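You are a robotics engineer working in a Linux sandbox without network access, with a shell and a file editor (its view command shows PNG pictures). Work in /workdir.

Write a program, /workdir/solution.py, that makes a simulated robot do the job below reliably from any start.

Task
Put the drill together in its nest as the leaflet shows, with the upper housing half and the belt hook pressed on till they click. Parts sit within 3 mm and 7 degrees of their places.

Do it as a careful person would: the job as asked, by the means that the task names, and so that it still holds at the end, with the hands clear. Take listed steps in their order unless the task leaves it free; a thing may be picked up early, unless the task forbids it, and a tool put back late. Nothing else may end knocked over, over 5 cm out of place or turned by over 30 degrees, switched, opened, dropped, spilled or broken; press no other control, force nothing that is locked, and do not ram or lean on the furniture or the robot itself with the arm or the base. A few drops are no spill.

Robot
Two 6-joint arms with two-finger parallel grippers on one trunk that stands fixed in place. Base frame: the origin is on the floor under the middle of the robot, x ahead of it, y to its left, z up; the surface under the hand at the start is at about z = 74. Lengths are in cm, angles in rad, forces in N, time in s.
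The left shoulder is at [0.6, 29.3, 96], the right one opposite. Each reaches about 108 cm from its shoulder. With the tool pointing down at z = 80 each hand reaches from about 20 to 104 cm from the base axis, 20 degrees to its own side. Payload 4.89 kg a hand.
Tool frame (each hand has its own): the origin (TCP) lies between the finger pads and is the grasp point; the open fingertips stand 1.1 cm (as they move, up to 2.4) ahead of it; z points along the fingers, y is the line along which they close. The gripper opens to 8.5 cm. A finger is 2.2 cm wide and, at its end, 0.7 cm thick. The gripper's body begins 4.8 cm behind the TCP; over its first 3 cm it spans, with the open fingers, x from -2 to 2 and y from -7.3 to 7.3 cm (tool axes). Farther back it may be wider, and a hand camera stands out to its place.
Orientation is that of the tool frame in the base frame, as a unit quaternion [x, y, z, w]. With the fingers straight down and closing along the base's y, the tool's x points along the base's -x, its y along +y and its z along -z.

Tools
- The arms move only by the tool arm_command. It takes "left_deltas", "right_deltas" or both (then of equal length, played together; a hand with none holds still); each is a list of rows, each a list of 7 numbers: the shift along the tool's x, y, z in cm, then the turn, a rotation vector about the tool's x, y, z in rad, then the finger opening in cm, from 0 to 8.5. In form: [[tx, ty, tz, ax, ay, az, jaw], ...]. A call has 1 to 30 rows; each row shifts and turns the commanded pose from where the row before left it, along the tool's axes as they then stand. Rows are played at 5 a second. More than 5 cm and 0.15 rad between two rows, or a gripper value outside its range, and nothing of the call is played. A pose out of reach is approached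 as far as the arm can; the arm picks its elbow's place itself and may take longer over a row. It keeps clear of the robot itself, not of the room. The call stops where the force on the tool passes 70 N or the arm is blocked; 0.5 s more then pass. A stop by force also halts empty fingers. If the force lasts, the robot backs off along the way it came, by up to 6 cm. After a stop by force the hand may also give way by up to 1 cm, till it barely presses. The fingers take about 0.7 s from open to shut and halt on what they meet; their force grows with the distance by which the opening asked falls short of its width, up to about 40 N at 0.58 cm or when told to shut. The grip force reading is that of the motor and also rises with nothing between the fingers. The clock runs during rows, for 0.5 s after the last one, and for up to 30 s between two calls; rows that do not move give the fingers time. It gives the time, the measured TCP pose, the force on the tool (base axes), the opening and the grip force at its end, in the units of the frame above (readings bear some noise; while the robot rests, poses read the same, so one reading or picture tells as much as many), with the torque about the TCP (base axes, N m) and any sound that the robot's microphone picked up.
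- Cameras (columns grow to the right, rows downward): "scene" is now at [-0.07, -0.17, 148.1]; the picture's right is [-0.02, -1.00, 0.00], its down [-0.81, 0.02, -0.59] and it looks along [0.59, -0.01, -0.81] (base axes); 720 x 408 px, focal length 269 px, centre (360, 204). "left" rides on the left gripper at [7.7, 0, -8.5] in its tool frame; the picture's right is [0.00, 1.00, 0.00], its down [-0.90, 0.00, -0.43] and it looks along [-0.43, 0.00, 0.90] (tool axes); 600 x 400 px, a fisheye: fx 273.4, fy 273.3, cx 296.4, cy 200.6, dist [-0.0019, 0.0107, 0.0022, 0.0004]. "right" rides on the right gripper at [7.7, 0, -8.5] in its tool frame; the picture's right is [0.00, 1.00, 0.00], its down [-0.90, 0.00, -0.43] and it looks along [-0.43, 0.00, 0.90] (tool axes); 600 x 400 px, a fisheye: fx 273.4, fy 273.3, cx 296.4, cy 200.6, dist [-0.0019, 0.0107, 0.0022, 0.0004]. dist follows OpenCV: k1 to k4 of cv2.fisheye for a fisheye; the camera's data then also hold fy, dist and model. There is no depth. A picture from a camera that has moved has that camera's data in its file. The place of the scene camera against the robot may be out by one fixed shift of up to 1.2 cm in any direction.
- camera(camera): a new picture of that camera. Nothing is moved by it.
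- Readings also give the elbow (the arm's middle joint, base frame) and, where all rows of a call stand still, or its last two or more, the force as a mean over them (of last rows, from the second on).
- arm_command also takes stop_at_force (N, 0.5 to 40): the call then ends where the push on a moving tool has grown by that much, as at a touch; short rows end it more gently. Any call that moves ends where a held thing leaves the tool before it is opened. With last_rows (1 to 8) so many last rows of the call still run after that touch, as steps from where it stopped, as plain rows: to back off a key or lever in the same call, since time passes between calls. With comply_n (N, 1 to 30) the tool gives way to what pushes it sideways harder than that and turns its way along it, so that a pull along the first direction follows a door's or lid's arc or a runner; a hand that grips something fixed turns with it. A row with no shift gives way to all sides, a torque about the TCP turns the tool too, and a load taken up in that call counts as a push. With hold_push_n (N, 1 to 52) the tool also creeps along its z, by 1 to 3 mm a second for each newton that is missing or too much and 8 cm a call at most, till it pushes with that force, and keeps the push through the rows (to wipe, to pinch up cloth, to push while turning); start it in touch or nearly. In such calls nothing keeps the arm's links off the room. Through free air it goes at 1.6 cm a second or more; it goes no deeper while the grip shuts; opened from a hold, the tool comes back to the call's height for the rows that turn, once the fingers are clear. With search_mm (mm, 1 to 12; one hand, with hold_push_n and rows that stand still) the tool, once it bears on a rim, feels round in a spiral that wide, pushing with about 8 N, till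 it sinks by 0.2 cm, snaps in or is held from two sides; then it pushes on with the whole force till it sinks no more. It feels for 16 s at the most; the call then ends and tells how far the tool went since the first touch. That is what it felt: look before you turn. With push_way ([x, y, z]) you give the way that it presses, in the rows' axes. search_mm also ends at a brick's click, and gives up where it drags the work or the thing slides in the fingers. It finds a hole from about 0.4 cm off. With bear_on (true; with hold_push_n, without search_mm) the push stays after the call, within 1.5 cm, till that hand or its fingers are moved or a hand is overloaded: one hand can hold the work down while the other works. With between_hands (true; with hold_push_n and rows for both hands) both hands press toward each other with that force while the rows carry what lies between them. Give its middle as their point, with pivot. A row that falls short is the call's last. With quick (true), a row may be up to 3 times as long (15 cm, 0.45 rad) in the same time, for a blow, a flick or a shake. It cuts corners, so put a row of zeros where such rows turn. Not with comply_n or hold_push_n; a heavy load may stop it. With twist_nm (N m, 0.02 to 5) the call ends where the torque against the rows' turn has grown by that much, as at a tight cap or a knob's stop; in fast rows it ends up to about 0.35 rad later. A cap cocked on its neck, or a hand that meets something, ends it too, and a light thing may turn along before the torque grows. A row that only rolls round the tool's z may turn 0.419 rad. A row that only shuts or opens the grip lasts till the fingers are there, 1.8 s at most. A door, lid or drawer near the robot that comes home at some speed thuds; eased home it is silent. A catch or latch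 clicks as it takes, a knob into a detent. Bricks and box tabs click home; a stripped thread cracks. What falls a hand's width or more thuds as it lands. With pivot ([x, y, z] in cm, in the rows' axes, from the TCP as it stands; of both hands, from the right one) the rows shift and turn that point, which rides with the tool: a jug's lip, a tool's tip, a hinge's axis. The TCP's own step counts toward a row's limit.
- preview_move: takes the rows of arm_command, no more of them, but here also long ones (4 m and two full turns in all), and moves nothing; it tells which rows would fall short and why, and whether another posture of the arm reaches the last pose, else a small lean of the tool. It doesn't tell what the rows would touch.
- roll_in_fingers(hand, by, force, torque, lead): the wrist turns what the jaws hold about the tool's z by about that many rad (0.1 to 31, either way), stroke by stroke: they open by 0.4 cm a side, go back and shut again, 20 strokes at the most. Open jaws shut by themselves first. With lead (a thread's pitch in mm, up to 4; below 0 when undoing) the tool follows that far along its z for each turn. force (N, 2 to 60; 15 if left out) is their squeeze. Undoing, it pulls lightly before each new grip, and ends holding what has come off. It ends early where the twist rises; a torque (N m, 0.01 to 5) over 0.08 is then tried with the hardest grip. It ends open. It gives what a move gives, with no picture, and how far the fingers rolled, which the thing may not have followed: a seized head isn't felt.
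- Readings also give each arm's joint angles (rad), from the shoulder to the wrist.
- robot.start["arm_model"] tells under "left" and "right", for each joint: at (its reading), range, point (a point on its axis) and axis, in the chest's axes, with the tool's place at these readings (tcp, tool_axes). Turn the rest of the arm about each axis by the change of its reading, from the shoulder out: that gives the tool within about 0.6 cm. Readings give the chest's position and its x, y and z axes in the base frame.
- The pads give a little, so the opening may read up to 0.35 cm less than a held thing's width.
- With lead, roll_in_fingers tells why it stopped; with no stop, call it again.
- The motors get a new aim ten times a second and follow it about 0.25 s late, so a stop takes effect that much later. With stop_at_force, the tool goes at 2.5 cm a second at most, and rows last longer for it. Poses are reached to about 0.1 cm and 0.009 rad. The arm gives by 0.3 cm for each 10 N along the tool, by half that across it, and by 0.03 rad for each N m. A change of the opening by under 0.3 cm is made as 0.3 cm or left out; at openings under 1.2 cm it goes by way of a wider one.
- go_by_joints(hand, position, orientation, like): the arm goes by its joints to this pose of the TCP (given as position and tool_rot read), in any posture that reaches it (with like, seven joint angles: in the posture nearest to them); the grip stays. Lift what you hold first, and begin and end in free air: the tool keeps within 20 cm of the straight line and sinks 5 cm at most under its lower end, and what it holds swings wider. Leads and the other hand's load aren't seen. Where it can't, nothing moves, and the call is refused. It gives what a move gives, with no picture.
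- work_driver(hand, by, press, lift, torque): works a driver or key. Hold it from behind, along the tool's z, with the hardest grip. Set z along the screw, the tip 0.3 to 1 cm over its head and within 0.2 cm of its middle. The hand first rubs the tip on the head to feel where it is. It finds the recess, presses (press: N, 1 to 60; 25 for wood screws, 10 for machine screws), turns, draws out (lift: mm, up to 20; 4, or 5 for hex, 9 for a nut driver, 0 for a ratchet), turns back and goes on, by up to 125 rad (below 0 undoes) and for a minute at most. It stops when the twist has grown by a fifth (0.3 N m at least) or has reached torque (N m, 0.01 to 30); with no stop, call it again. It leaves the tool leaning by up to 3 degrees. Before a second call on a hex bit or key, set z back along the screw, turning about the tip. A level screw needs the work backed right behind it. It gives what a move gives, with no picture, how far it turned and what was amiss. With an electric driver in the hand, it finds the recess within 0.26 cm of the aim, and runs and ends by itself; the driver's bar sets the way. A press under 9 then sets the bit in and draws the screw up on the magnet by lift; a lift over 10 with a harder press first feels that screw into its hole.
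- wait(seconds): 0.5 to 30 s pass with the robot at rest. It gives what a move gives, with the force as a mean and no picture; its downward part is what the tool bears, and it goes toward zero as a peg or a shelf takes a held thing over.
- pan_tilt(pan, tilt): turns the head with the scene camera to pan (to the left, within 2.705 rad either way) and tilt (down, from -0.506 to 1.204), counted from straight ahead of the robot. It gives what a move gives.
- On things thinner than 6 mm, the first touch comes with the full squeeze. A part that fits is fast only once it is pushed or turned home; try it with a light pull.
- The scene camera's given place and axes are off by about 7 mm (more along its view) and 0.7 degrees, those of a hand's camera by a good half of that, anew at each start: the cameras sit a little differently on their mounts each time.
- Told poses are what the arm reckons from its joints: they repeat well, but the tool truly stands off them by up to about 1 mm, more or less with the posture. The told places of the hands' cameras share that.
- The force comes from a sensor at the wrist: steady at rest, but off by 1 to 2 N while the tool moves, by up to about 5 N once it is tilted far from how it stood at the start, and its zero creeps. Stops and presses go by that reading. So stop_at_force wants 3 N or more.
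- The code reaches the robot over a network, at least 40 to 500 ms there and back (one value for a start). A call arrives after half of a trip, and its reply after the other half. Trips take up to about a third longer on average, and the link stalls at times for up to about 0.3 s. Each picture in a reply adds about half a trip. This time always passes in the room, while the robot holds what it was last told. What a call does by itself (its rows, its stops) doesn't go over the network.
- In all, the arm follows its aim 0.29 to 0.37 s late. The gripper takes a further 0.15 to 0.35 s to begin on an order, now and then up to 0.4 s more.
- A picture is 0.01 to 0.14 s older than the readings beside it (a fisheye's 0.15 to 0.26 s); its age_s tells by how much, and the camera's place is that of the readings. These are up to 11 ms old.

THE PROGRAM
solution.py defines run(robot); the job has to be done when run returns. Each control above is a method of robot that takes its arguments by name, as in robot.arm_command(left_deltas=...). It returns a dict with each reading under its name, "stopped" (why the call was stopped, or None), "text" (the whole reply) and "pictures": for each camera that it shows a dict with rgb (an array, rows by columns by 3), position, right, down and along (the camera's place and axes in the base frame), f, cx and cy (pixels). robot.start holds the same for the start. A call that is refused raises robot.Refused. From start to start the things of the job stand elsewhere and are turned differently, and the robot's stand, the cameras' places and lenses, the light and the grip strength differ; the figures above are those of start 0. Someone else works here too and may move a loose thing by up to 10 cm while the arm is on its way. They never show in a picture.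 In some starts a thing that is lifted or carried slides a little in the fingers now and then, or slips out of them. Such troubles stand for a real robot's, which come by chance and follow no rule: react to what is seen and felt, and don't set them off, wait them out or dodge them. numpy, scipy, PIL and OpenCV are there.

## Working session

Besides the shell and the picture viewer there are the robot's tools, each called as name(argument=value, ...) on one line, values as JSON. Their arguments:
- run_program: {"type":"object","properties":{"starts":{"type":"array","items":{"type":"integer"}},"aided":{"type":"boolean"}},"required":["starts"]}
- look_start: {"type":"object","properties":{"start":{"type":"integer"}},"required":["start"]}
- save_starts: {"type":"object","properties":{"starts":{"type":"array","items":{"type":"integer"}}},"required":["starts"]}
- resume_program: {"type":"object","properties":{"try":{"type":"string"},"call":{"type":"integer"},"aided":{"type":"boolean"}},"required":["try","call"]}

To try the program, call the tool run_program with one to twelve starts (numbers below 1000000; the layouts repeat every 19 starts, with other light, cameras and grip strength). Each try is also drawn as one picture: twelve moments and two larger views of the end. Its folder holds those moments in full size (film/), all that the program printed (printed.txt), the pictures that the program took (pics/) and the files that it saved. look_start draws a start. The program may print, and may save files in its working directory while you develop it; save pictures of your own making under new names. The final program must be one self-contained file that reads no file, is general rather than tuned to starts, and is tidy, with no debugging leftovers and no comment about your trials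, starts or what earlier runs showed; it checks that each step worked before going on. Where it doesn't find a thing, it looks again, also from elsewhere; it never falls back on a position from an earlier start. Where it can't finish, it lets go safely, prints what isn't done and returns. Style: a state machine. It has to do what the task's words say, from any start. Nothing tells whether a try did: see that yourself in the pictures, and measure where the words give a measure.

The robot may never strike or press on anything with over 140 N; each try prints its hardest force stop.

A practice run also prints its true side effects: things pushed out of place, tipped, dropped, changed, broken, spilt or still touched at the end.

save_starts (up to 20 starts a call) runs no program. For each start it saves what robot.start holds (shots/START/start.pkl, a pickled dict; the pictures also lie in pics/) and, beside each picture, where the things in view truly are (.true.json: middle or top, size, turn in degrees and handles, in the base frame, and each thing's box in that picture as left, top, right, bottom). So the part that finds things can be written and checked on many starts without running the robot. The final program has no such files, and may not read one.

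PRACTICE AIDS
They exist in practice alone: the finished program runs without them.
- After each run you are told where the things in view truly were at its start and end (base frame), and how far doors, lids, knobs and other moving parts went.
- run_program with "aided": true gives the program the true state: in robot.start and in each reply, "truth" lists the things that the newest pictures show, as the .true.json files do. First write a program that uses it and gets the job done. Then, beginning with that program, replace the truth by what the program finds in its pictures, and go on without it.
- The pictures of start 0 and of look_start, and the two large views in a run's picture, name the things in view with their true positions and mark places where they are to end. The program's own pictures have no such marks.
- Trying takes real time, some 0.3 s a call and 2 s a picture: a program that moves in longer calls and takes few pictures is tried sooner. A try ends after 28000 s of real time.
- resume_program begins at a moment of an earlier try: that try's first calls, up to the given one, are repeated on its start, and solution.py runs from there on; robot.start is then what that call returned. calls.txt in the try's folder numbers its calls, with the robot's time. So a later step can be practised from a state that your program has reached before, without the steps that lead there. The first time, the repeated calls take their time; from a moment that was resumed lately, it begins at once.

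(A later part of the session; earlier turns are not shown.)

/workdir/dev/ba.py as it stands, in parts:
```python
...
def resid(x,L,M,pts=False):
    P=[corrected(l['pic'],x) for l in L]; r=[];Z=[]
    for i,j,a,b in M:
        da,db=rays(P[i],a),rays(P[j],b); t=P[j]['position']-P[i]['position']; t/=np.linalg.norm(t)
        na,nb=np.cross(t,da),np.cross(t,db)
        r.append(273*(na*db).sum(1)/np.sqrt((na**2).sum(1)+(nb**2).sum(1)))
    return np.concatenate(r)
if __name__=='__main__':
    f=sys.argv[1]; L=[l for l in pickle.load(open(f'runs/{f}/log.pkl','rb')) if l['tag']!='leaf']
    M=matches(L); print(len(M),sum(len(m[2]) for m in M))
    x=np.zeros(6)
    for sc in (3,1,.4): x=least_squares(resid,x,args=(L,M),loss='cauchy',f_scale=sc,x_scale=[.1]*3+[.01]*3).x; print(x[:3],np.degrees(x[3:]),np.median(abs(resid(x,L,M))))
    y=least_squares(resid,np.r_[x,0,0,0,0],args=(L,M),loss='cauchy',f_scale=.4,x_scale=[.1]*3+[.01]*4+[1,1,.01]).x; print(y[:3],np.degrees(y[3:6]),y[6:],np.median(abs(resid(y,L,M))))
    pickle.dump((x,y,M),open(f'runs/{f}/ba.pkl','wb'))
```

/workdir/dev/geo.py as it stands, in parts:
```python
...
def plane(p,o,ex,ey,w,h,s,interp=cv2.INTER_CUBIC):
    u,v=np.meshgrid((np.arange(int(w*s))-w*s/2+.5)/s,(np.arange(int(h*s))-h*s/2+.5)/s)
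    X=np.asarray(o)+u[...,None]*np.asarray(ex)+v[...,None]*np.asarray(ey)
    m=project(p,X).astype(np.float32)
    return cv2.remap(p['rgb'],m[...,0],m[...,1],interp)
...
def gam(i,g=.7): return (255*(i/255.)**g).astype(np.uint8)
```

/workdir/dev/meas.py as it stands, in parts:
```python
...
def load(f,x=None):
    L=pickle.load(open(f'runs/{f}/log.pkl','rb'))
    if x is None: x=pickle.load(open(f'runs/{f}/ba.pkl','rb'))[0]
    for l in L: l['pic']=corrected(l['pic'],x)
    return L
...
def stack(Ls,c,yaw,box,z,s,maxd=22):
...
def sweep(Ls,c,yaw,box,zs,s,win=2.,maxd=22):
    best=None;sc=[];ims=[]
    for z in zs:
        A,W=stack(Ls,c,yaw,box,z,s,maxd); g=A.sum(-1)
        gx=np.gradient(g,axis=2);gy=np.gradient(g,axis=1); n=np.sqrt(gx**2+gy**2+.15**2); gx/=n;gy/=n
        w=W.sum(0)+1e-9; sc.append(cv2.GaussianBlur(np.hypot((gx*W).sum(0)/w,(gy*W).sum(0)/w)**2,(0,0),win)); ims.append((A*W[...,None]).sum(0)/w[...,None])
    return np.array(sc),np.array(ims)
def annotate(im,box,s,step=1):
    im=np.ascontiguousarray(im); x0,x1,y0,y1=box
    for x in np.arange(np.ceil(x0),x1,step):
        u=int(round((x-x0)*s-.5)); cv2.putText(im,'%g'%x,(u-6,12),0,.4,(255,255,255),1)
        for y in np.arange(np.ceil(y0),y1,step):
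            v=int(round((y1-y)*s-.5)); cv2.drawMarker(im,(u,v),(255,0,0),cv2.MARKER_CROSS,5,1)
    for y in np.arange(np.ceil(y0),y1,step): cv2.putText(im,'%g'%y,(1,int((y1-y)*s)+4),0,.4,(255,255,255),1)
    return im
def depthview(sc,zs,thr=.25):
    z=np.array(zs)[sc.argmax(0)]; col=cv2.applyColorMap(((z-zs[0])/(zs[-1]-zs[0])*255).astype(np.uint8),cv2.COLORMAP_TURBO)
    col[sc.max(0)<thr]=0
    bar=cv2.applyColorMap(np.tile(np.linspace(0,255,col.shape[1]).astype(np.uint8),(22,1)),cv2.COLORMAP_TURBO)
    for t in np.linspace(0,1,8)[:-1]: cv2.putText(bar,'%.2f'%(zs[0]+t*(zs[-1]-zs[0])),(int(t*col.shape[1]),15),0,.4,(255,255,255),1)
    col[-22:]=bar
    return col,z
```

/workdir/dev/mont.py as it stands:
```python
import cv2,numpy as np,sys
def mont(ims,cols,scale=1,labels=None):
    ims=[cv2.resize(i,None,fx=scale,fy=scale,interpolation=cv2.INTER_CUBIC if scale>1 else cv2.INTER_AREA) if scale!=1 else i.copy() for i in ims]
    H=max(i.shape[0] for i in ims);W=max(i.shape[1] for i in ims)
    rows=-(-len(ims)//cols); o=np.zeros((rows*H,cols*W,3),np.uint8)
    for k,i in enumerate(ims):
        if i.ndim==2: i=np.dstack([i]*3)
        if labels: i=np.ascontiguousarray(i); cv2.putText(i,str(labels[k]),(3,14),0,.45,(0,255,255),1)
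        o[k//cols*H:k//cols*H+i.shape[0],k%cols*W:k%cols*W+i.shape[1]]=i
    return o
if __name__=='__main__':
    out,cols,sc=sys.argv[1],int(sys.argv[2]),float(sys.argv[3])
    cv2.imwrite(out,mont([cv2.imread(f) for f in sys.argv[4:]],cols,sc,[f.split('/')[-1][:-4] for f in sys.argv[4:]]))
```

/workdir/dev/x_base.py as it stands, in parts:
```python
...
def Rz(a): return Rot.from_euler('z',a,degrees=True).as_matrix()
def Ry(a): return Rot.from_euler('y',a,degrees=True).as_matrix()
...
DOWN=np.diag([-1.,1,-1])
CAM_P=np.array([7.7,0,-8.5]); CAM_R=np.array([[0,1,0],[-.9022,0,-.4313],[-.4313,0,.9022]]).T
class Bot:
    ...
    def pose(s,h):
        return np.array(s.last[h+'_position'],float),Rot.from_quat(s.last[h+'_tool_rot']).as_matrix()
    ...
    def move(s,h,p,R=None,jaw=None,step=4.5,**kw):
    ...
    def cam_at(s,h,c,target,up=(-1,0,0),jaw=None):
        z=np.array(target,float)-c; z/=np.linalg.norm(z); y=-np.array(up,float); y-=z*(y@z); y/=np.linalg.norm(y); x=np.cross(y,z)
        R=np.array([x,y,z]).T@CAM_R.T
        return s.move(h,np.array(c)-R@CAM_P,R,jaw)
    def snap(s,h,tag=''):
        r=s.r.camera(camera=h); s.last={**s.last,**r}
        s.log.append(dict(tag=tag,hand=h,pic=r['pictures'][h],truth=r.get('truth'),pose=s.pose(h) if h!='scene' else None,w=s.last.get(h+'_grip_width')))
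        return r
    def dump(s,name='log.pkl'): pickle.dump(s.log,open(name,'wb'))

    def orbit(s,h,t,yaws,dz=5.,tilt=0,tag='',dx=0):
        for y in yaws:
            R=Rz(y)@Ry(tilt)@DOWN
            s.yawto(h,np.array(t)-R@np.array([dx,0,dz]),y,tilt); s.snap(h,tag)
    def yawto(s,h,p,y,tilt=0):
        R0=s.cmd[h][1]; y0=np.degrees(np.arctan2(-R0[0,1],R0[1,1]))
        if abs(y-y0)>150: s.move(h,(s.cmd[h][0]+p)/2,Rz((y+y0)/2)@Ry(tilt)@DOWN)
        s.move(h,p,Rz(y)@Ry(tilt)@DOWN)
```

View /workdir/v/a.png

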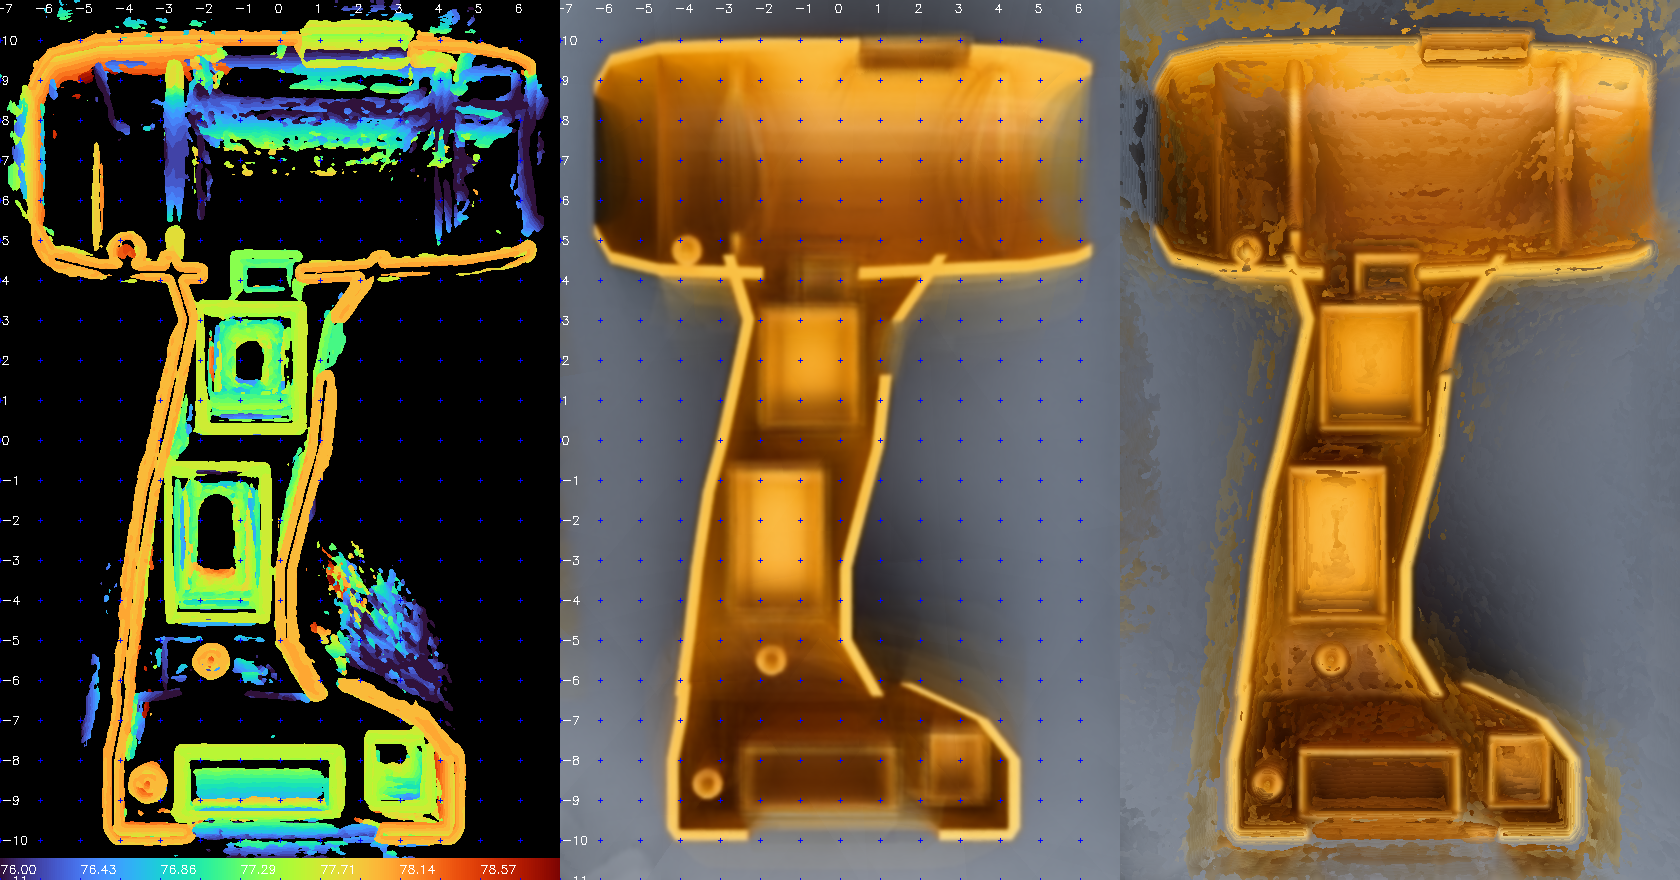

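```bash
cd /workdir; python3 -c "
import sys; sys.path.insert(0,'dev')
from meas import *
L=load('006_start0'); c=[59.4,-7]
zs=np.arange(74,80.01,.1); box=(-10,20,-14,14); s=28
sc,ims=sweep(L[53:67],c,-90,box,zs,s,maxd=32)
col,z=depthview(sc,zs,.3)
allin=np.take_along_axis(ims,sc.argmax(0)[None,...,None],0)[0]
a=np.hstack([annotate(col,box,s,2),annotate((ims[8]**2).clip(0,255).astype(np.uint8)[...,::-1],box,s,2)])
b=mont([L[i]['pic']['rgb'][...,::-1] for i in (54,56,58,61,62,65)],3,.9333)
cv2.imwrite('v/a.png',np.vstack([a,b[:,:a.shape[1]]]))
"
```

```text
(no output)
```

View /workdir/v/a.png

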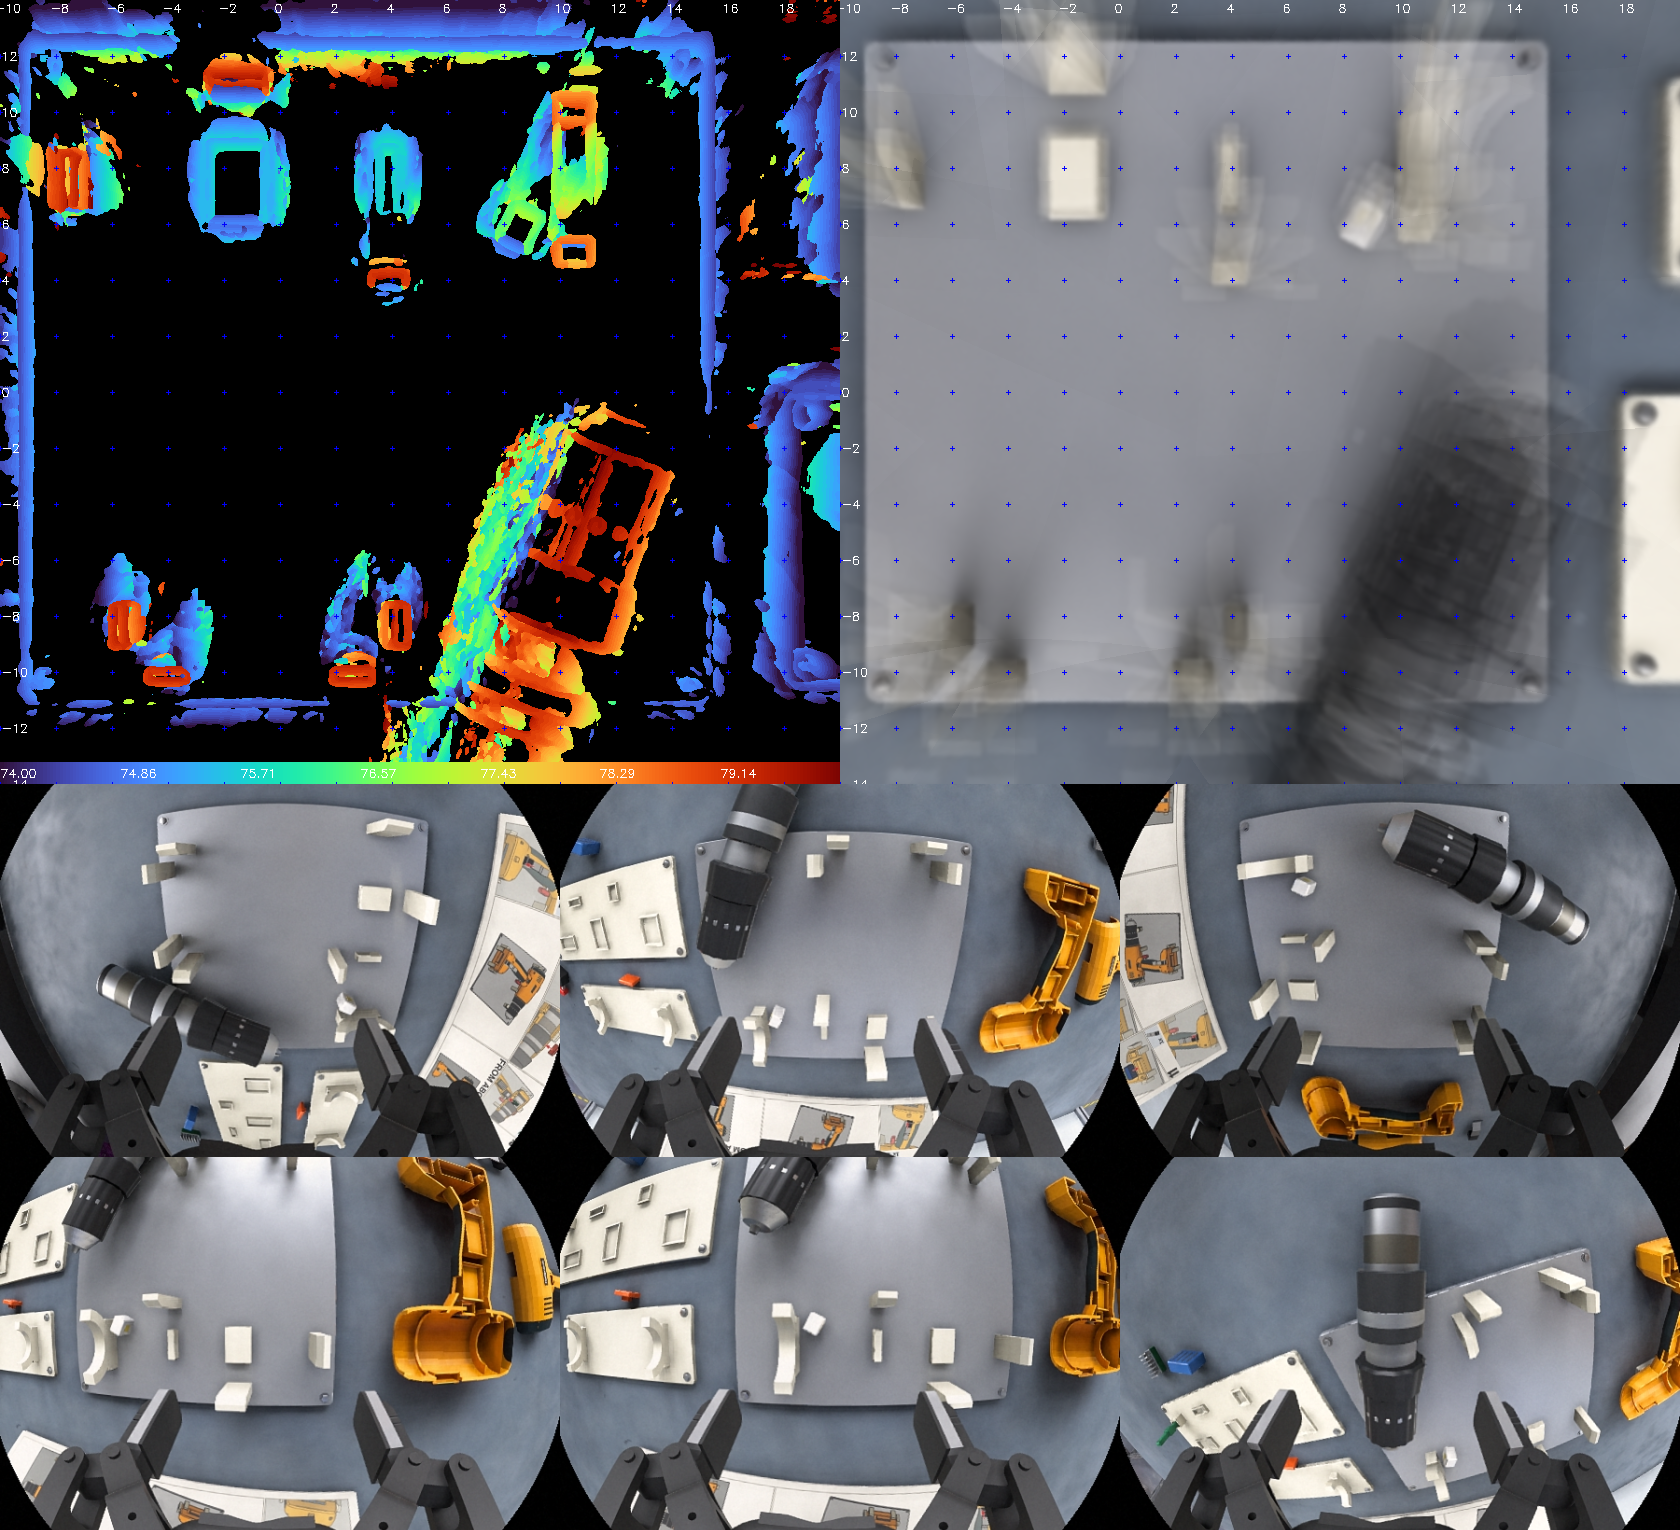

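```bash
cd /workdir; cat > dev/e5.py <<'E'
def run(robot):
    b=Bot(robot)
    T={t['name']:t for t in robot.start['truth']}
    bar=np.array(T['reversing bar']['centre'])
    h='right'
    b.move('left',[50,60,105])
    def ring(t,n,dz,dx,yaws=(-135,-90,-45,0,45,90,135),tilt=0):
        t=np.array(t,float)
        b.yawto(h,[*b.cmd[h][0][:2],92],np.degrees(np.arctan2(-b.cmd[h][1][0,1],b.cmd[h][1][1,1])))
        b.yawto(h,[t[0],t[1],92],yaws[0])
        b.orbit(h,t,yaws,dz=dz,tag=n,dx=dx,tilt=tilt)
    def tops(ps,n,z,tilt=20):
        for p in ps:
            R=Ry(tilt)@DOWN
            b.yawto(h,np.array([p[0],p[1],z])-R@CAM_P,0,tilt); b.snap(h,n)
    N=bar+[7.9,41.5,0]; N[2]=76
    if abs(T['drive unit']['tilt']-1)<.5:
        ring(N+[-7,1,0],'nest',7,2,yaws=(-135,-90,0,90,135))
        ring(N+[6,2,0],'nest',7,2,yaws=(135,90,0,-90,-135))
        ring(N+[6,-7,0],'nest',7,2,yaws=(-135,-90,0,90,135))
        tops([N+[-7,0,0],N+[7,3,0],N+[7,-7,0],N+[-5,-10,0]],'nest',95)
        ring(N+[-5,-27,-1],'tray',8,2,yaws=(-135,-90,0,90,135))
        ring(N+[-5,-37,-1],'tray',8,2,yaws=(135,90,0,-90,-135))
        ring(N+[7,-25,0],'cradle',7,2,yaws=(-135,-90,0,90,135))
        ring(N+[7,-36,0],'cradle',7,2,yaws=(135,90,0,-90,-135))
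        tops([N+[-5,-27,0],N+[-5,-37,0],N+[7,-31,0]],'tray',95)
        ring(bar,'bar',6,2,yaws=(-135,-90,0,90,135))
        # the gripper, seen by the other hand
        b.yawto('right',[55,-12,100],0)
        b.move('left',[55,25,105]); 
        b.cam_at('left',np.array([55,18,108.]),[55,-12,106],up=(0,0,-1)); 
        b.move('left',b.cmd['left'][0]); b.snap('left','grip'); b.log[-1]['other']=b.pose('right')
        for yaw,j in ((0,0),(90,0),(90,2),(90,4),(90,6),(90,8.5),(45,8.5),(-45,4)):
            b.jaw['right']=j; b.yawto('right',[55,-12,100],yaw); robot.wait(seconds=1); b.snap('left','grip'); b.log[-1]['other']=b.pose('right'); b.log[-1]['ow']=b.last['right_grip_width']; b.snap('right','self')
    else:
        d=T['drive unit']; c=np.array(d['centre']); ax=Rz(d['yaw'])[:,0]
        for k in (-5,5): ring(c+ax*k,'drive unit',7,1,yaws=(-135,-90,-45,0,45,90,135)[::1 if k<0 else -1])
        for n in ('lamp module','gear selector','terminal block'):
            if n in T and np.linalg.norm(np.array(T[n]['centre'])-bar)>12: ring(T[n]['centre'],n,5,0,yaws=(-135,-45,45,135))
    b.dump()
E
cat dev/x_base.py dev/e5.py > solution.py
```

```text
(no output)
```

run_program(starts=[8,6,12], aided=true)

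```text
start 8: the program ran to its end; ended at 216 s after 148 calls; force stops 0; side effects: none; picture: runs/007_start8/film.png
truly, at the start (base frame, cm): lower housing half middle [74.4, 28.0, 76.3], turned -90.0 degrees; drive unit middle [91.2, -22.8, 76.5], turned 0.0 degrees; speed trigger middle [52.0, -3.3, 74.9], turned 59.0 degrees; motor controller middle [57.5, -1.6, 74.9], turned -13.0 degrees; terminal block middle [88.4, -11.3, 75.4], turned -103.0 degrees; lamp module middle [95.3, -17.8, 74.9], turned 136.0 degrees; gear selector middle [68.4, -16.6, 75.5], turned -176.0 degrees; reversing bar middle [66.5, -33.5, 77.4], turned -90.0 degrees; upper housing half middle [63.0, 52.3, 76.3], turned -151.0 degrees; belt hook middle [59.2, 6.8, 74.7], turned 59.0 degrees
truly, at the end (base frame, cm): lower housing half middle [74.4, 28.0, 76.3], turned -90.0 degrees; drive unit middle [91.2, -22.8, 76.5], turned 0.0 degrees; speed trigger middle [52.0, -3.3, 74.9], turned 59.0 degrees; motor controller middle [57.5, -1.6, 74.9], turned -13.0 degrees; terminal block middle [88.4, -11.3, 75.4], turned -103.0 degrees; lamp module middle [95.3, -17.8, 74.9], turned 136.0 degrees; gear selector middle [68.4, -16.6, 75.5], turned -176.0 degrees; reversing bar middle [66.5, -33.5, 77.4], turned -90.0 degrees; upper housing half middle [63.0, 52.3, 76.3], turned -151.0 degrees; belt hook middle [59.2, 6.8, 74.7], turned 59.0 degrees
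short right [80.4 10.  92. ] 0.5588380803059251
short right [82.4 10.  83. ] 0.724499827467206
short right [85.72846196 11.         84.37905762] 12.385445087371629
short right [85.72846196  1.         84.37905762] 13.602622050143488

start 6: the program ran to its end; ended at 143 s after 65 calls; force stops 0; side effects: none; picture: runs/007_start6/film.png
truly, at the start (base frame, cm): lower housing half middle [59.4, 3.0, 76.3], turned -90.0 degrees; drive unit middle [73.7, -65.8, 76.5], turned -142.0 degrees; speed trigger middle [46.2, -11.3, 75.3], turned 135.0 degrees; motor controller middle [47.8, -55.9, 75.2], turned 8.0 degrees; terminal block middle [55.9, -23.9, 76.2], turned -126.0 degrees; lamp module middle [69.9, -18.0, 75.7], turned 88.0 degrees; gear selector middle [60.9, -31.6, 75.7], turned -40.0 degrees; reversing bar middle [51.5, -58.5, 77.4], turned -90.0 degrees; upper housing half middle [51.8, 28.7, 76.3], turned 176.0 degrees; belt hook middle [73.7, -10.4, 74.7], turned 165.0 degrees; leaflet middle [88.0, -14.5, 87.3], turned -90.0 degrees
truly, at the end (base frame, cm): lower housing half middle [59.4, 3.0, 76.3], turned -90.0 degrees; drive unit middle [73.7, -65.8, 76.5], turned -142.0 degrees; speed trigger middle [46.2, -11.3, 75.3], turned 135.0 degrees; motor controller middle [47.8, -55.9, 75.2], turned 8.0 degrees; terminal block middle [55.9, -23.9, 76.2], turned -126.0 degrees; lamp module middle [69.9, -18.0, 75.7], turned 88.0 degrees; gear selector middle [60.9, -31.6, 75.7], turned -40.0 degrees; reversing bar middle [51.5, -58.5, 77.4], turned -90.0 degrees; upper housing half middle [51.8, 28.7, 76.3], turned 176.0 degrees; belt hook middle [73.7, -10.4, 74.7], turned 165.0 degrees; leaflet middle [88.0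, -14.5, 87.3], turned -90.0 degrees

start 12: the program ran to its end; ended at 63 s after 43 calls; force stops 0; side effects: none; picture: runs/007_start12/film.png
truly, at the start (base frame, cm): lower housing half middle [55.6, 16.0, 75.9], turned -60.0 degrees; drive unit middle [47.4, -13.9, 76.5], turned 88.0 degrees; speed trigger middle [62.8, -49.1, 74.9], turned -35.0 degrees; motor controller middle [71.8, -5.3, 75.7], turned 56.0 degrees; terminal block middle [78.3, -26.1, 76.0], turned -51.0 degrees; lamp module middle [57.0, -34.6, 74.7], turned 83.0 degrees; reversing bar middle [61.5, -38.5, 77.4], turned -90.0 degrees; upper housing half middle [58.7, 39.8, 76.3], turned 90.0 degrees; belt hook middle [72.6, 29.3, 74.7], turned 11.0 degrees
truly, at the end (base frame, cm): lower housing half middle [55.6, 16.0, 75.9], turned -60.0 degrees; drive unit middle [47.4, -13.9, 76.5], turned 88.0 degrees; speed trigger middle [62.8, -49.1, 74.9], turned -35.0 degrees; motor controller middle [71.8, -5.3, 75.7], turned 56.0 degrees; terminal block middle [78.3, -26.1, 76.0], turned -51.0 degrees; lamp module middle [57.0, -34.6, 74.7], turned 83.0 degrees; gear selector middle [87.2, -12.7, 74.5], turned -36.0 degrees; reversing bar middle [61.5, -38.5, 77.4], turned -90.0 degrees; upper housing half middle [58.7, 39.8, 76.3], turned 90.0 degrees; belt hook middle [72.6, 29.3, 74.7], turned 11.0 degrees; leaflet middle [95.2, 11.2, 87.3], turned -83.0 degrees
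```

```bash
cd /workdir; python3 - <<'E'
s=open('dev/ba.py').read()
s=s.replace("if l['tag']!='leaf']","if l['tag'] not in('leaf','grip','self')]")
s=s.replace("    x=np.zeros(6)\n","""    x=np.zeros(6)
    def filt(M,x,t):
        o=[]
        for m in M:
            k=abs(resid(x,L,[m]))<t
            if k.sum()>=4 and k.mean()>.4: o.append((m[0],m[1],m[2][k],m[3][k]))
        return o
    M=filt(M,x,30); x=least_squares(resid,x,args=(L,M),loss='cauchy',f_scale=3,x_scale=[.1]*3+[.01]*3).x; M=filt(M,x,4); print(len(M))
""")
open('dev/ba.py','w').write(s)
E
(python3 dev/ba.py 005_start2; python3 dev/ba.py 007_start8) > v/o1 & python3 dev/ba.py 007_start6; python3 dev/ba.py 007_start12; wait; cat v/o1
python3 -c "
import sys; sys.path.insert(0,'dev')
from meas import *
L=load('007_start8',np.zeros(6)); G=[l for l in L if l['tag']=='grip']
for l in G: print(l['other'][0],l.get('ow'),l['pic']['position'])
ims=[]
for l in [G[i] for i in (0,1,2,4,6,7)]:
    p,R=l['other']; ims.append(annotate(gam(plane(l['pic'],p+[0,0,8],[-1,0,0],[0,0,-1],26,26,23),.6)[...,::-1],(-13,13,-5,21),23,2))
cv2.imwrite('v/a.png',mont(ims,3))
"
```

```text
115 1283
71
[ 0.057  0.745 -1.445] [0.129 0.044 0.178] 0.4003980881834011
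[ 0.068  0.577 -1.179] [0.024 0.028 0.188] 0.3507889916513604
[ 0.082  0.743 -1.546] [0.002 0.002 0.2  ] 0.3412537253527433
[ 0.065  0.677 -1.421] [-0.631 -0.305  0.126] [ 0.009 -1.67   4.197  0.002] 0.3317869895591063
89 1483
63
[-0.153  0.567  0.778] [ 0.193 -0.374 -0.164] 0.7370780040693683
[-0.172  1.884 -2.114] [ 0.011 -0.308 -0.091] 0.6606234811017315
[-0.206  1.858 -2.157] [-0.149 -0.215 -0.041] 0.6343778160336997
[-0.205  1.898 -2.406] [-0.413 -0.732 -0.088] [ 0.016 -2.526  1.49  -0.011] 0.6102886267826844
447 5465
208
[ 0.158  0.684 -1.267] [0.019 0.002 0.154] 0.4887074422180807
[ 0.206  0.071 -0.052] [-0.107 -0.164  0.109] 0.4479889671964124
[ 0.235 -0.076  0.249] [-0.128 -0.264  0.075] 0.42274062903449394
[ 0.225 -0.254  0.55 ] [ 0.015 -0.731  0.039] [ 0.001 -2.364 -1.246 -0.003] 0.41987177448383295
467 6281
205
[-0.001  0.092  0.4  ] [-0.206  0.171  0.162] 0.4553357569574029
[-0.001  0.095  0.386] [-0.22   0.179  0.173] 0.4544853534737783
[-0.001  0.254  0.291] [0.132 0.18  0.16 ] 0.41498191106077364
[-0.001  0.228  0.183] [-0.061 -0.61   0.101] [ 0.009 -3.677  0.783 -0.003] 0.3922071372400959
[ 54.85 -11.94 100.02] None [ 55.09  18.05 108.08]
[ 54.85 -11.94 100.02] 0.0 [ 55.09  18.05 108.08]
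[ 54.84 -11.93 100.03] 0.0 [ 55.08  18.05 108.08]
[ 54.84 -11.93 100.03] 2.0 [ 55.09  18.05 108.08]
[ 54.84 -11.93 100.03] 4.0 [ 55.09  18.05 108.08]
[ 54.84 -11.93 100.03] 6.01 [ 55.09  18.05 108.08]
[ 54.84 -11.93 100.03] 8.47 [ 55.09  18.05 108.08]
[ 54.84 -11.92 100.04] 8.47 [ 55.08  18.05 108.08]
[ 54.86 -11.93 100.02] 4.05 [ 55.09  18.05 108.08]
```

View /workdir/v/a.png

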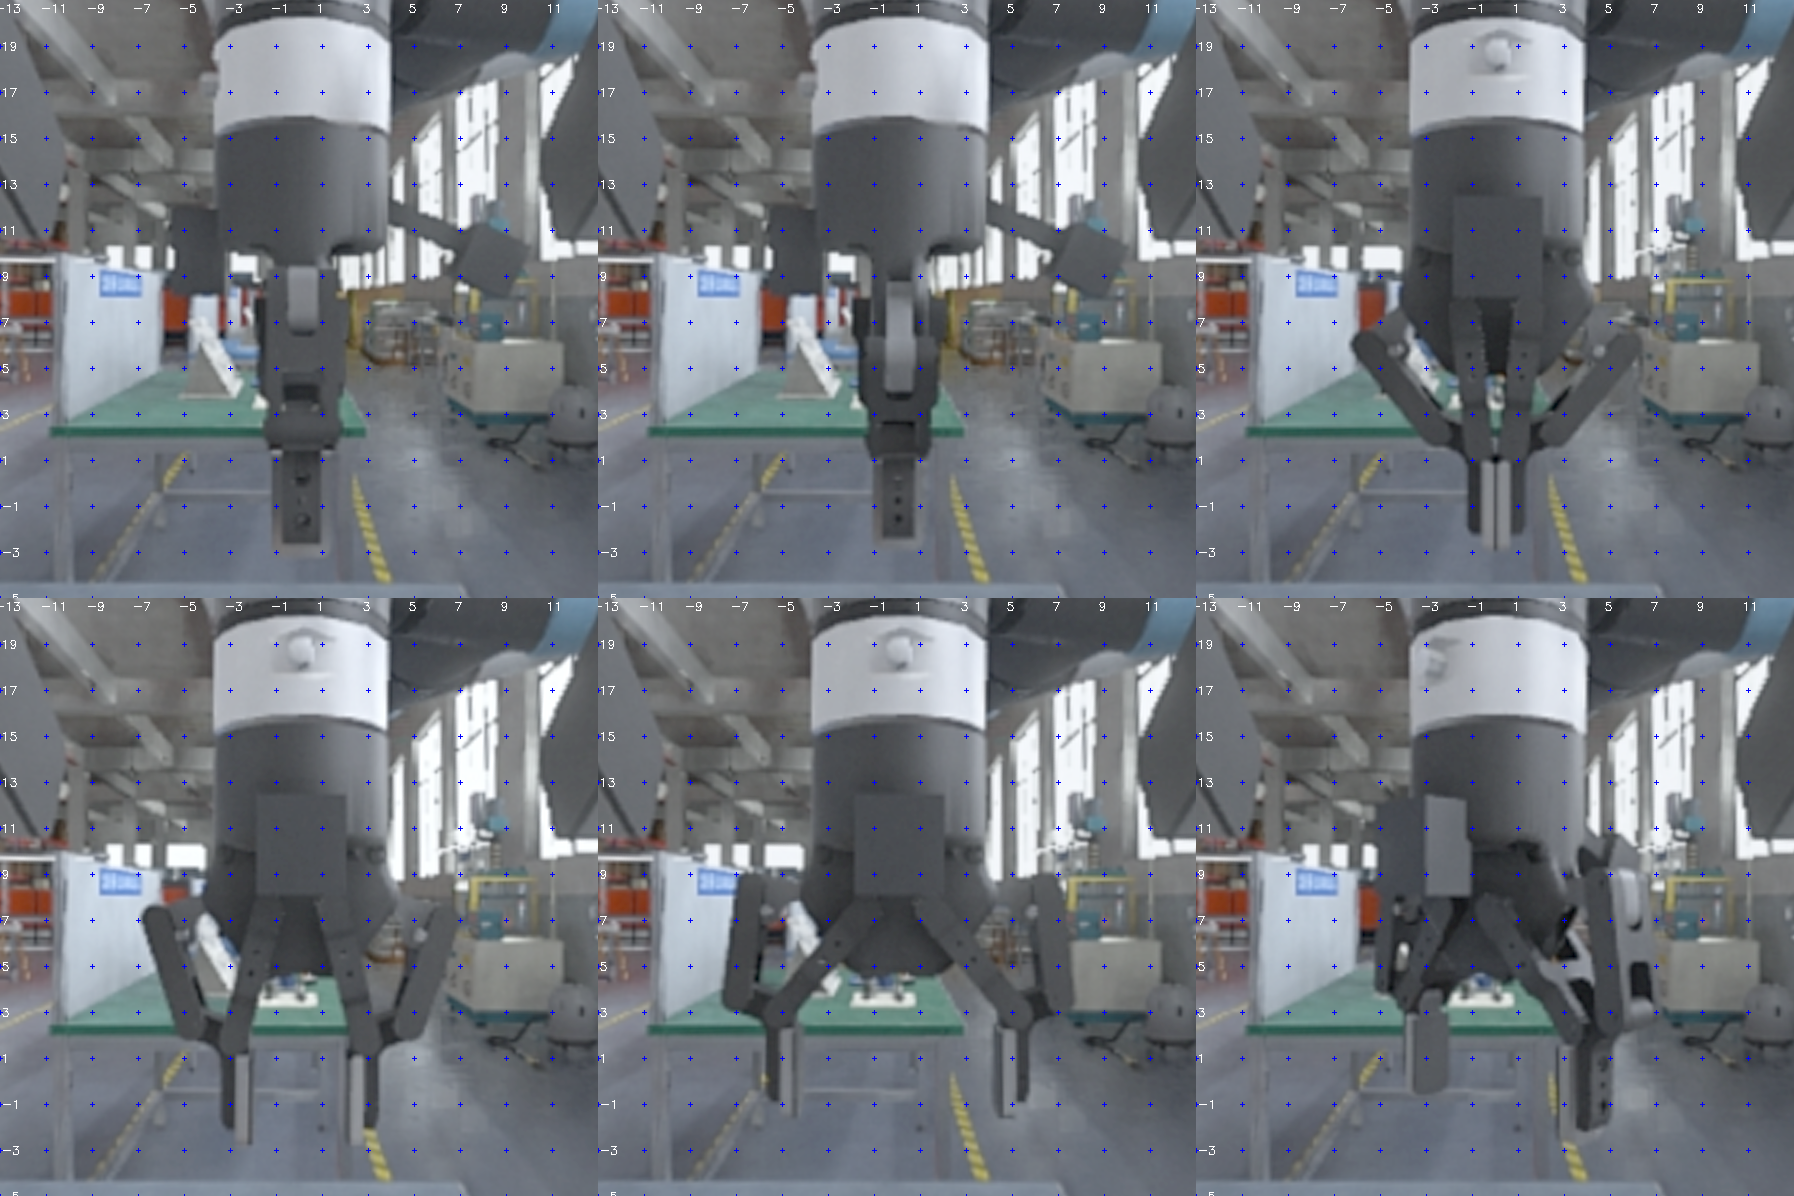

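```bash
cd /workdir; mkdir -p src
cat > src/a_geometry.py <<'E'
import functools
import itertools

import cv2
import numpy as np
from scipy.spatial.transform import Rotation

# ----------------------------------------------------------------------------
# Geometry. Lengths are in cm; a pose is a 4 x 4 matrix.
# ----------------------------------------------------------------------------

UP = np.array([0.0, 0.0, 1.0])


def unit(v):
    v = np.asarray(v, float)
    return v / (np.linalg.norm(v, axis=-1, keepdims=True) + 1e-12)


def pose_of(position=(0, 0, 0), rotation=None):
    pose = np.eye(4)
    pose[:3, 3] = position
    if rotation is not None:
        pose[:3, :3] = rotation
    return pose


def shift(x=0.0, y=0.0, z=0.0):
    return pose_of((x, y, z))


def turn(axis, degrees):
    """The turn about a coordinate axis ("x", "y" or "z") as a pose."""
    i = "xyz".index(axis)
    j, k = (i + 1) % 3, (i + 2) % 3
    cos, sin = np.cos(np.radians(degrees)), np.sin(np.radians(degrees))
    pose = np.eye(4)
    pose[j, j], pose[j, k], pose[k, j], pose[k, k] = cos, -sin, sin, cos
    return pose


def spin(vector):
    return Rotation.from_rotvec(vector).as_matrix()


def inverse(pose):
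    return np.linalg.inv(pose)


def carry(pose, points):
    """The points moved by a pose, or by each of a stack of poses."""
    points = np.asarray(points, float)
    if pose.ndim == 2:
        return points @ pose[:3, :3].T + pose[:3, 3]
    return points @ pose[:, :3, :3].transpose(0, 2, 1) + pose[:, None, :3, 3]


def nudged(pose, step):
    """The pose shifted by step[:3] and turned about its origin by step[3:]."""
    return pose_of(pose[:3, 3] + step[:3], spin(step[3:]) @ pose[:3, :3])


def step_between(old, new):
    """The step that nudges one pose into another."""
    change = Rotation.from_matrix(new[:3, :3] @ old[:3, :3].T)
    return np.r_[new[:3, 3] - old[:3, 3], change.as_rotvec()]


def apart(a, b):
    """The distance and the angle in degrees between two poses."""
    step = step_between(a, b)
    return np.linalg.norm(step[:3]), np.degrees(np.linalg.norm(step[3:]))


def heading(vector):
    return np.degrees(np.arctan2(vector[1], vector[0]))


def leeway(xy, z, tilt, yaw):
    """Standard deviations of a step, with the angles given in degrees."""
    return np.r_[xy, xy, z, np.radians([tilt, tilt, yaw])]


# ----------------------------------------------------------------------------
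# Shapes: unions of convex solids, with the edges and colours that they show.
# ----------------------------------------------------------------------------

class Solid:
    """A convex solid between two rings of corners."""

    def __init__(self, low, high, colour, smooth=False, shown=True):
        low, high = np.array(low, float), np.array(high, float)
        self.colour, self.shown = colour, shown
        self.corners = np.vstack([low, high])
        count = len(low)
        self.faces = [low, high] + [
            np.array([low[i - 1], low[i], high[i], high[i - 1]]) for i in range(count)]
        middle = self.corners.mean(0)
        normals = unit([np.cross(f, np.roll(f, -1, 0)).sum(0) for f in self.faces])
        centres = np.array([f.mean(0) for f in self.faces])
        self.normals = normals * np.sign(((centres - middle) * normals).sum(1))[:, None]
        self.offsets = (centres * self.normals).sum(1)
        self.edges = []
        for i in range(count):
            side, beside = self.normals[2 + i], self.normals[2 + (i + 1) % count]
            self.edges += [(low[i - 1], low[i], self.normals[0], side, False),
                           (high[i - 1], high[i], self.normals[1], side, False),
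                           (low[i], high[i], side, beside, smooth)]


def prism(outline, start, end, colour, axis=2, **kind):
    """A convex outline drawn out along a coordinate axis."""
    outline = np.array(outline, float)
    return Solid(np.insert(outline, axis, start, 1), np.insert(outline, axis, end, 1),
                 colour, **kind)


def rectangle(xs, ys):
    return [(xs[0], ys[0]), (xs[1], ys[0]), (xs[1], ys[1]), (xs[0], ys[1])]


def box(xs, ys, zs, colour, **kind):
    return prism(rectangle(xs, ys), *zs, colour, **kind)


def about(half, middle=0.0):
    return middle - half, middle + half


def circle(radius, middle=(0, 0), count=16):
    angles = (np.arange(count) + 0.5) * 2 * np.pi / count
    return np.c_[np.cos(angles), np.sin(angles)] * radius + middle


def cone(xs, radii, colour, middle=(0, 0), **kind):
    """A round piece along the x axis."""
    rings = [np.insert(circle(r, middle, 24), 0, x, 1) for x, r in zip(xs, radii)]
    return Solid(*rings, colour, smooth=True, **kind)


def line(points, z=None, closed=False, facing=UP):
    """Edges along a line that is seen from one side."""
    points = np.array(points, float)
    if z is not None:
        points = np.insert(points, 2, z, 1)
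    facing = np.array(facing, float)
    ends = np.roll(points, -1, 0)
    pairs = list(zip(points, ends))[:None if closed else -1]
    return [(a, b, facing, facing, False) for a, b in pairs]


class Shape:
    """Solids and further lines, sampled into edge points and surface points."""

    def __init__(self, solids, lines=(), spacing=0.2, patch=None):
        self.solids = solids
        most = max(len(s.offsets) for s in solids)
        self.planes = np.zeros((len(solids), most, 4))
        self.planes[:, :, 3] = -1e3
        for planes, solid in zip(self.planes, solids):
            planes[:len(solid.offsets)] = np.c_[solid.normals, -solid.offsets]
        self.corners = np.vstack([s.corners for s in solids])
        self.low, self.high = self.corners.min(0), self.corners.max(0)
        self.radius = np.linalg.norm(self.corners, axis=1).max()
        self.colours = sorted({s.colour for s in solids})
        self._sample_edges(lines, spacing)
        self._sample_surface(patch or 1.5 * spacing)

    def depths(self, points):
        """How far each point is outside each solid (below 0: inside)."""
        flat = self.planes.reshape(-1, 4)
        heights = points @ flat[:, :3].T + flat[:, 3]
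        return heights.reshape(len(points), *self.planes.shape[:2]).max(2)

    def _sample_edges(self, lines, spacing):
        edges = [(*e, i) for i, s in enumerate(self.solids) if s.shown for e in s.edges]
        edges += [(*e, -1) for e in lines]
        starts, ends, first, second, smooth, owner = map(np.array, zip(*edges))
        self.segments = np.stack([starts, ends], 1)
        lengths = np.linalg.norm(ends - starts, axis=1)
        counts = np.round(lengths / spacing).astype(int).clip(1)
        index = np.repeat(np.arange(len(edges)), counts)
        share = np.concatenate([(np.arange(n) + 0.5) / n for n in counts])
        points = starts[index] + share[:, None] * (ends - starts)[index]
        bare = self.depths(points + 0.02 * unit(first + second)[index]).min(1) > 0
        keep = (bare | (owner[index] < 0)) & (lengths[index] > 0.12)
        self.index, self.share, self.points = index[keep], share[keep], points[keep]
        self.tangents = unit(ends - starts)[self.index]
        self.first, self.second = first[self.index], second[self.index]
        self.smooth, self.owner = smooth[self.index], owner[self.index]

    def _sample_surface(self, patch):
        rows = []
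        for solid in self.solids:
            for face, normal in zip(solid.faces, solid.normals):
                sides = np.roll(face, -1, 0) - face
                along = unit(sides[np.linalg.norm(sides, axis=1).argmax()])
                axes = np.array([along, np.cross(normal, along)])
                flat = (face - face[0]) @ axes.T
                low, size = flat.min(0), np.ptp(flat, axis=0)
                counts = np.round(size / patch).astype(int).clip(1)
                cells = np.indices(counts).reshape(2, -1).T + 0.5
                points = face[0] + (low + cells * size / counts) @ axes
                within = (points @ solid.normals.T - solid.offsets).max(1) < 0.01
                rows += [(*p, *normal, size.prod() / counts.prod(),
                          self.colours.index(solid.colour)) for p in points[within]]
        rows = np.array(rows)
        rows = rows[self.depths(rows[:, :3] + 0.005 * rows[:, 3:6]).min(1) > 0]
        self.skin, self.skin_normals = rows[:, :3], rows[:, 3:6]
        self.skin_areas, self.skin_colours = rows[:, 6], rows[:, 7].astype(int)

    def hides(self, points, eye, margin=0.0):
        """Which points a solid hides from the eye, all in the shape's frame."""
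        if not len(points):
            return np.zeros(0, bool)
        flat = self.planes.reshape(-1, 4).astype(np.float32)
        near = points.astype(np.float32) @ flat[:, :3].T + (flat[:, 3] + 0.015 - margin)
        far = np.float32(eye) @ flat[:, :3].T + (flat[:, 3] + 0.015 - margin)
        slope = near - far
        crossing = near / np.where(abs(slope) < 1e-6, 1e-6, slope)
        size = (len(points), *self.planes.shape[:2])
        enter = np.where(near > 0, np.where(far > 0, 2, crossing), 0).reshape(size).max(2)
        leave = np.where(far > 0, crossing, 1).reshape(size).min(2)
        return (enter < leave).any(1)

    def edges_seen(self, eye):
        """The indices of the edge points that show from the eye."""
        sight = unit(eye - self.points)
        a, b = (sight * self.first).sum(1), (sight * self.second).sum(1)
        seen = np.flatnonzero(np.where(self.smooth, a * b < 0, np.maximum(a, b) > 0.03))
        solid = self.owner[seen] >= 0
        hidden = np.zeros(len(seen), bool)
        hidden[solid] = self.hides(self.points[seen[solid]], eye)
        hidden[~solid] = self.hides(self.points[seen[~solid]], eye, -0.12)
        return seen[~hidden]

    def skin_seen(self, eye):
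        """The surface points that show from the eye: indices and apparent areas."""
        facing = (unit(eye - self.skin) * self.skin_normals).sum(1)
        seen = np.flatnonzero(facing > 0.1)
        seen = seen[~self.hides(self.skin[seen] + 0.01 * self.skin_normals[seen], eye)]
        return seen, facing[seen] * self.skin_areas[seen]

E
python3 -c "
import sys; sys.path.insert(0,'dev')
from meas import *
L=load('007_start8'); c=[74.4,8]
print([(i,l['tag'][:3]) for i,l in enumerate(L)][::5])
zs=np.arange(74,80.01,.1); box=(-10,46,-13,14); s=32
import itertools
cols=[];ims_=[]
for x0 in range(-10,46,14):
    bx=(x0,x0+14,-13,14)
    sc,ims=sweep([l for l in L if l['tag'] not in('grip','self')],c,-90,bx,zs,s,maxd=27)
    col,z=depthview(sc,zs,.3); cols.append(col); ims_.append(ims[8 if x0<10 else 6])
a=np.vstack([annotate(np.hstack(cols),box,s,2),annotate((np.hstack(ims_)**2).clip(0,255).astype(np.uint8)[...,::-1],box,s,2)])
cv2.imwrite('v/a.png',a)
"
```

```text
[(0, 'nes'), (5, 'nes'), (10, 'nes'), (15, 'nes'), (20, 'tra'), (25, 'tra'), (30, 'cra'), (35, 'cra'), (40, 'tra'), (45, 'bar'), (50, 'gri'), (55, 'sel'), (60, 'gri')]
```

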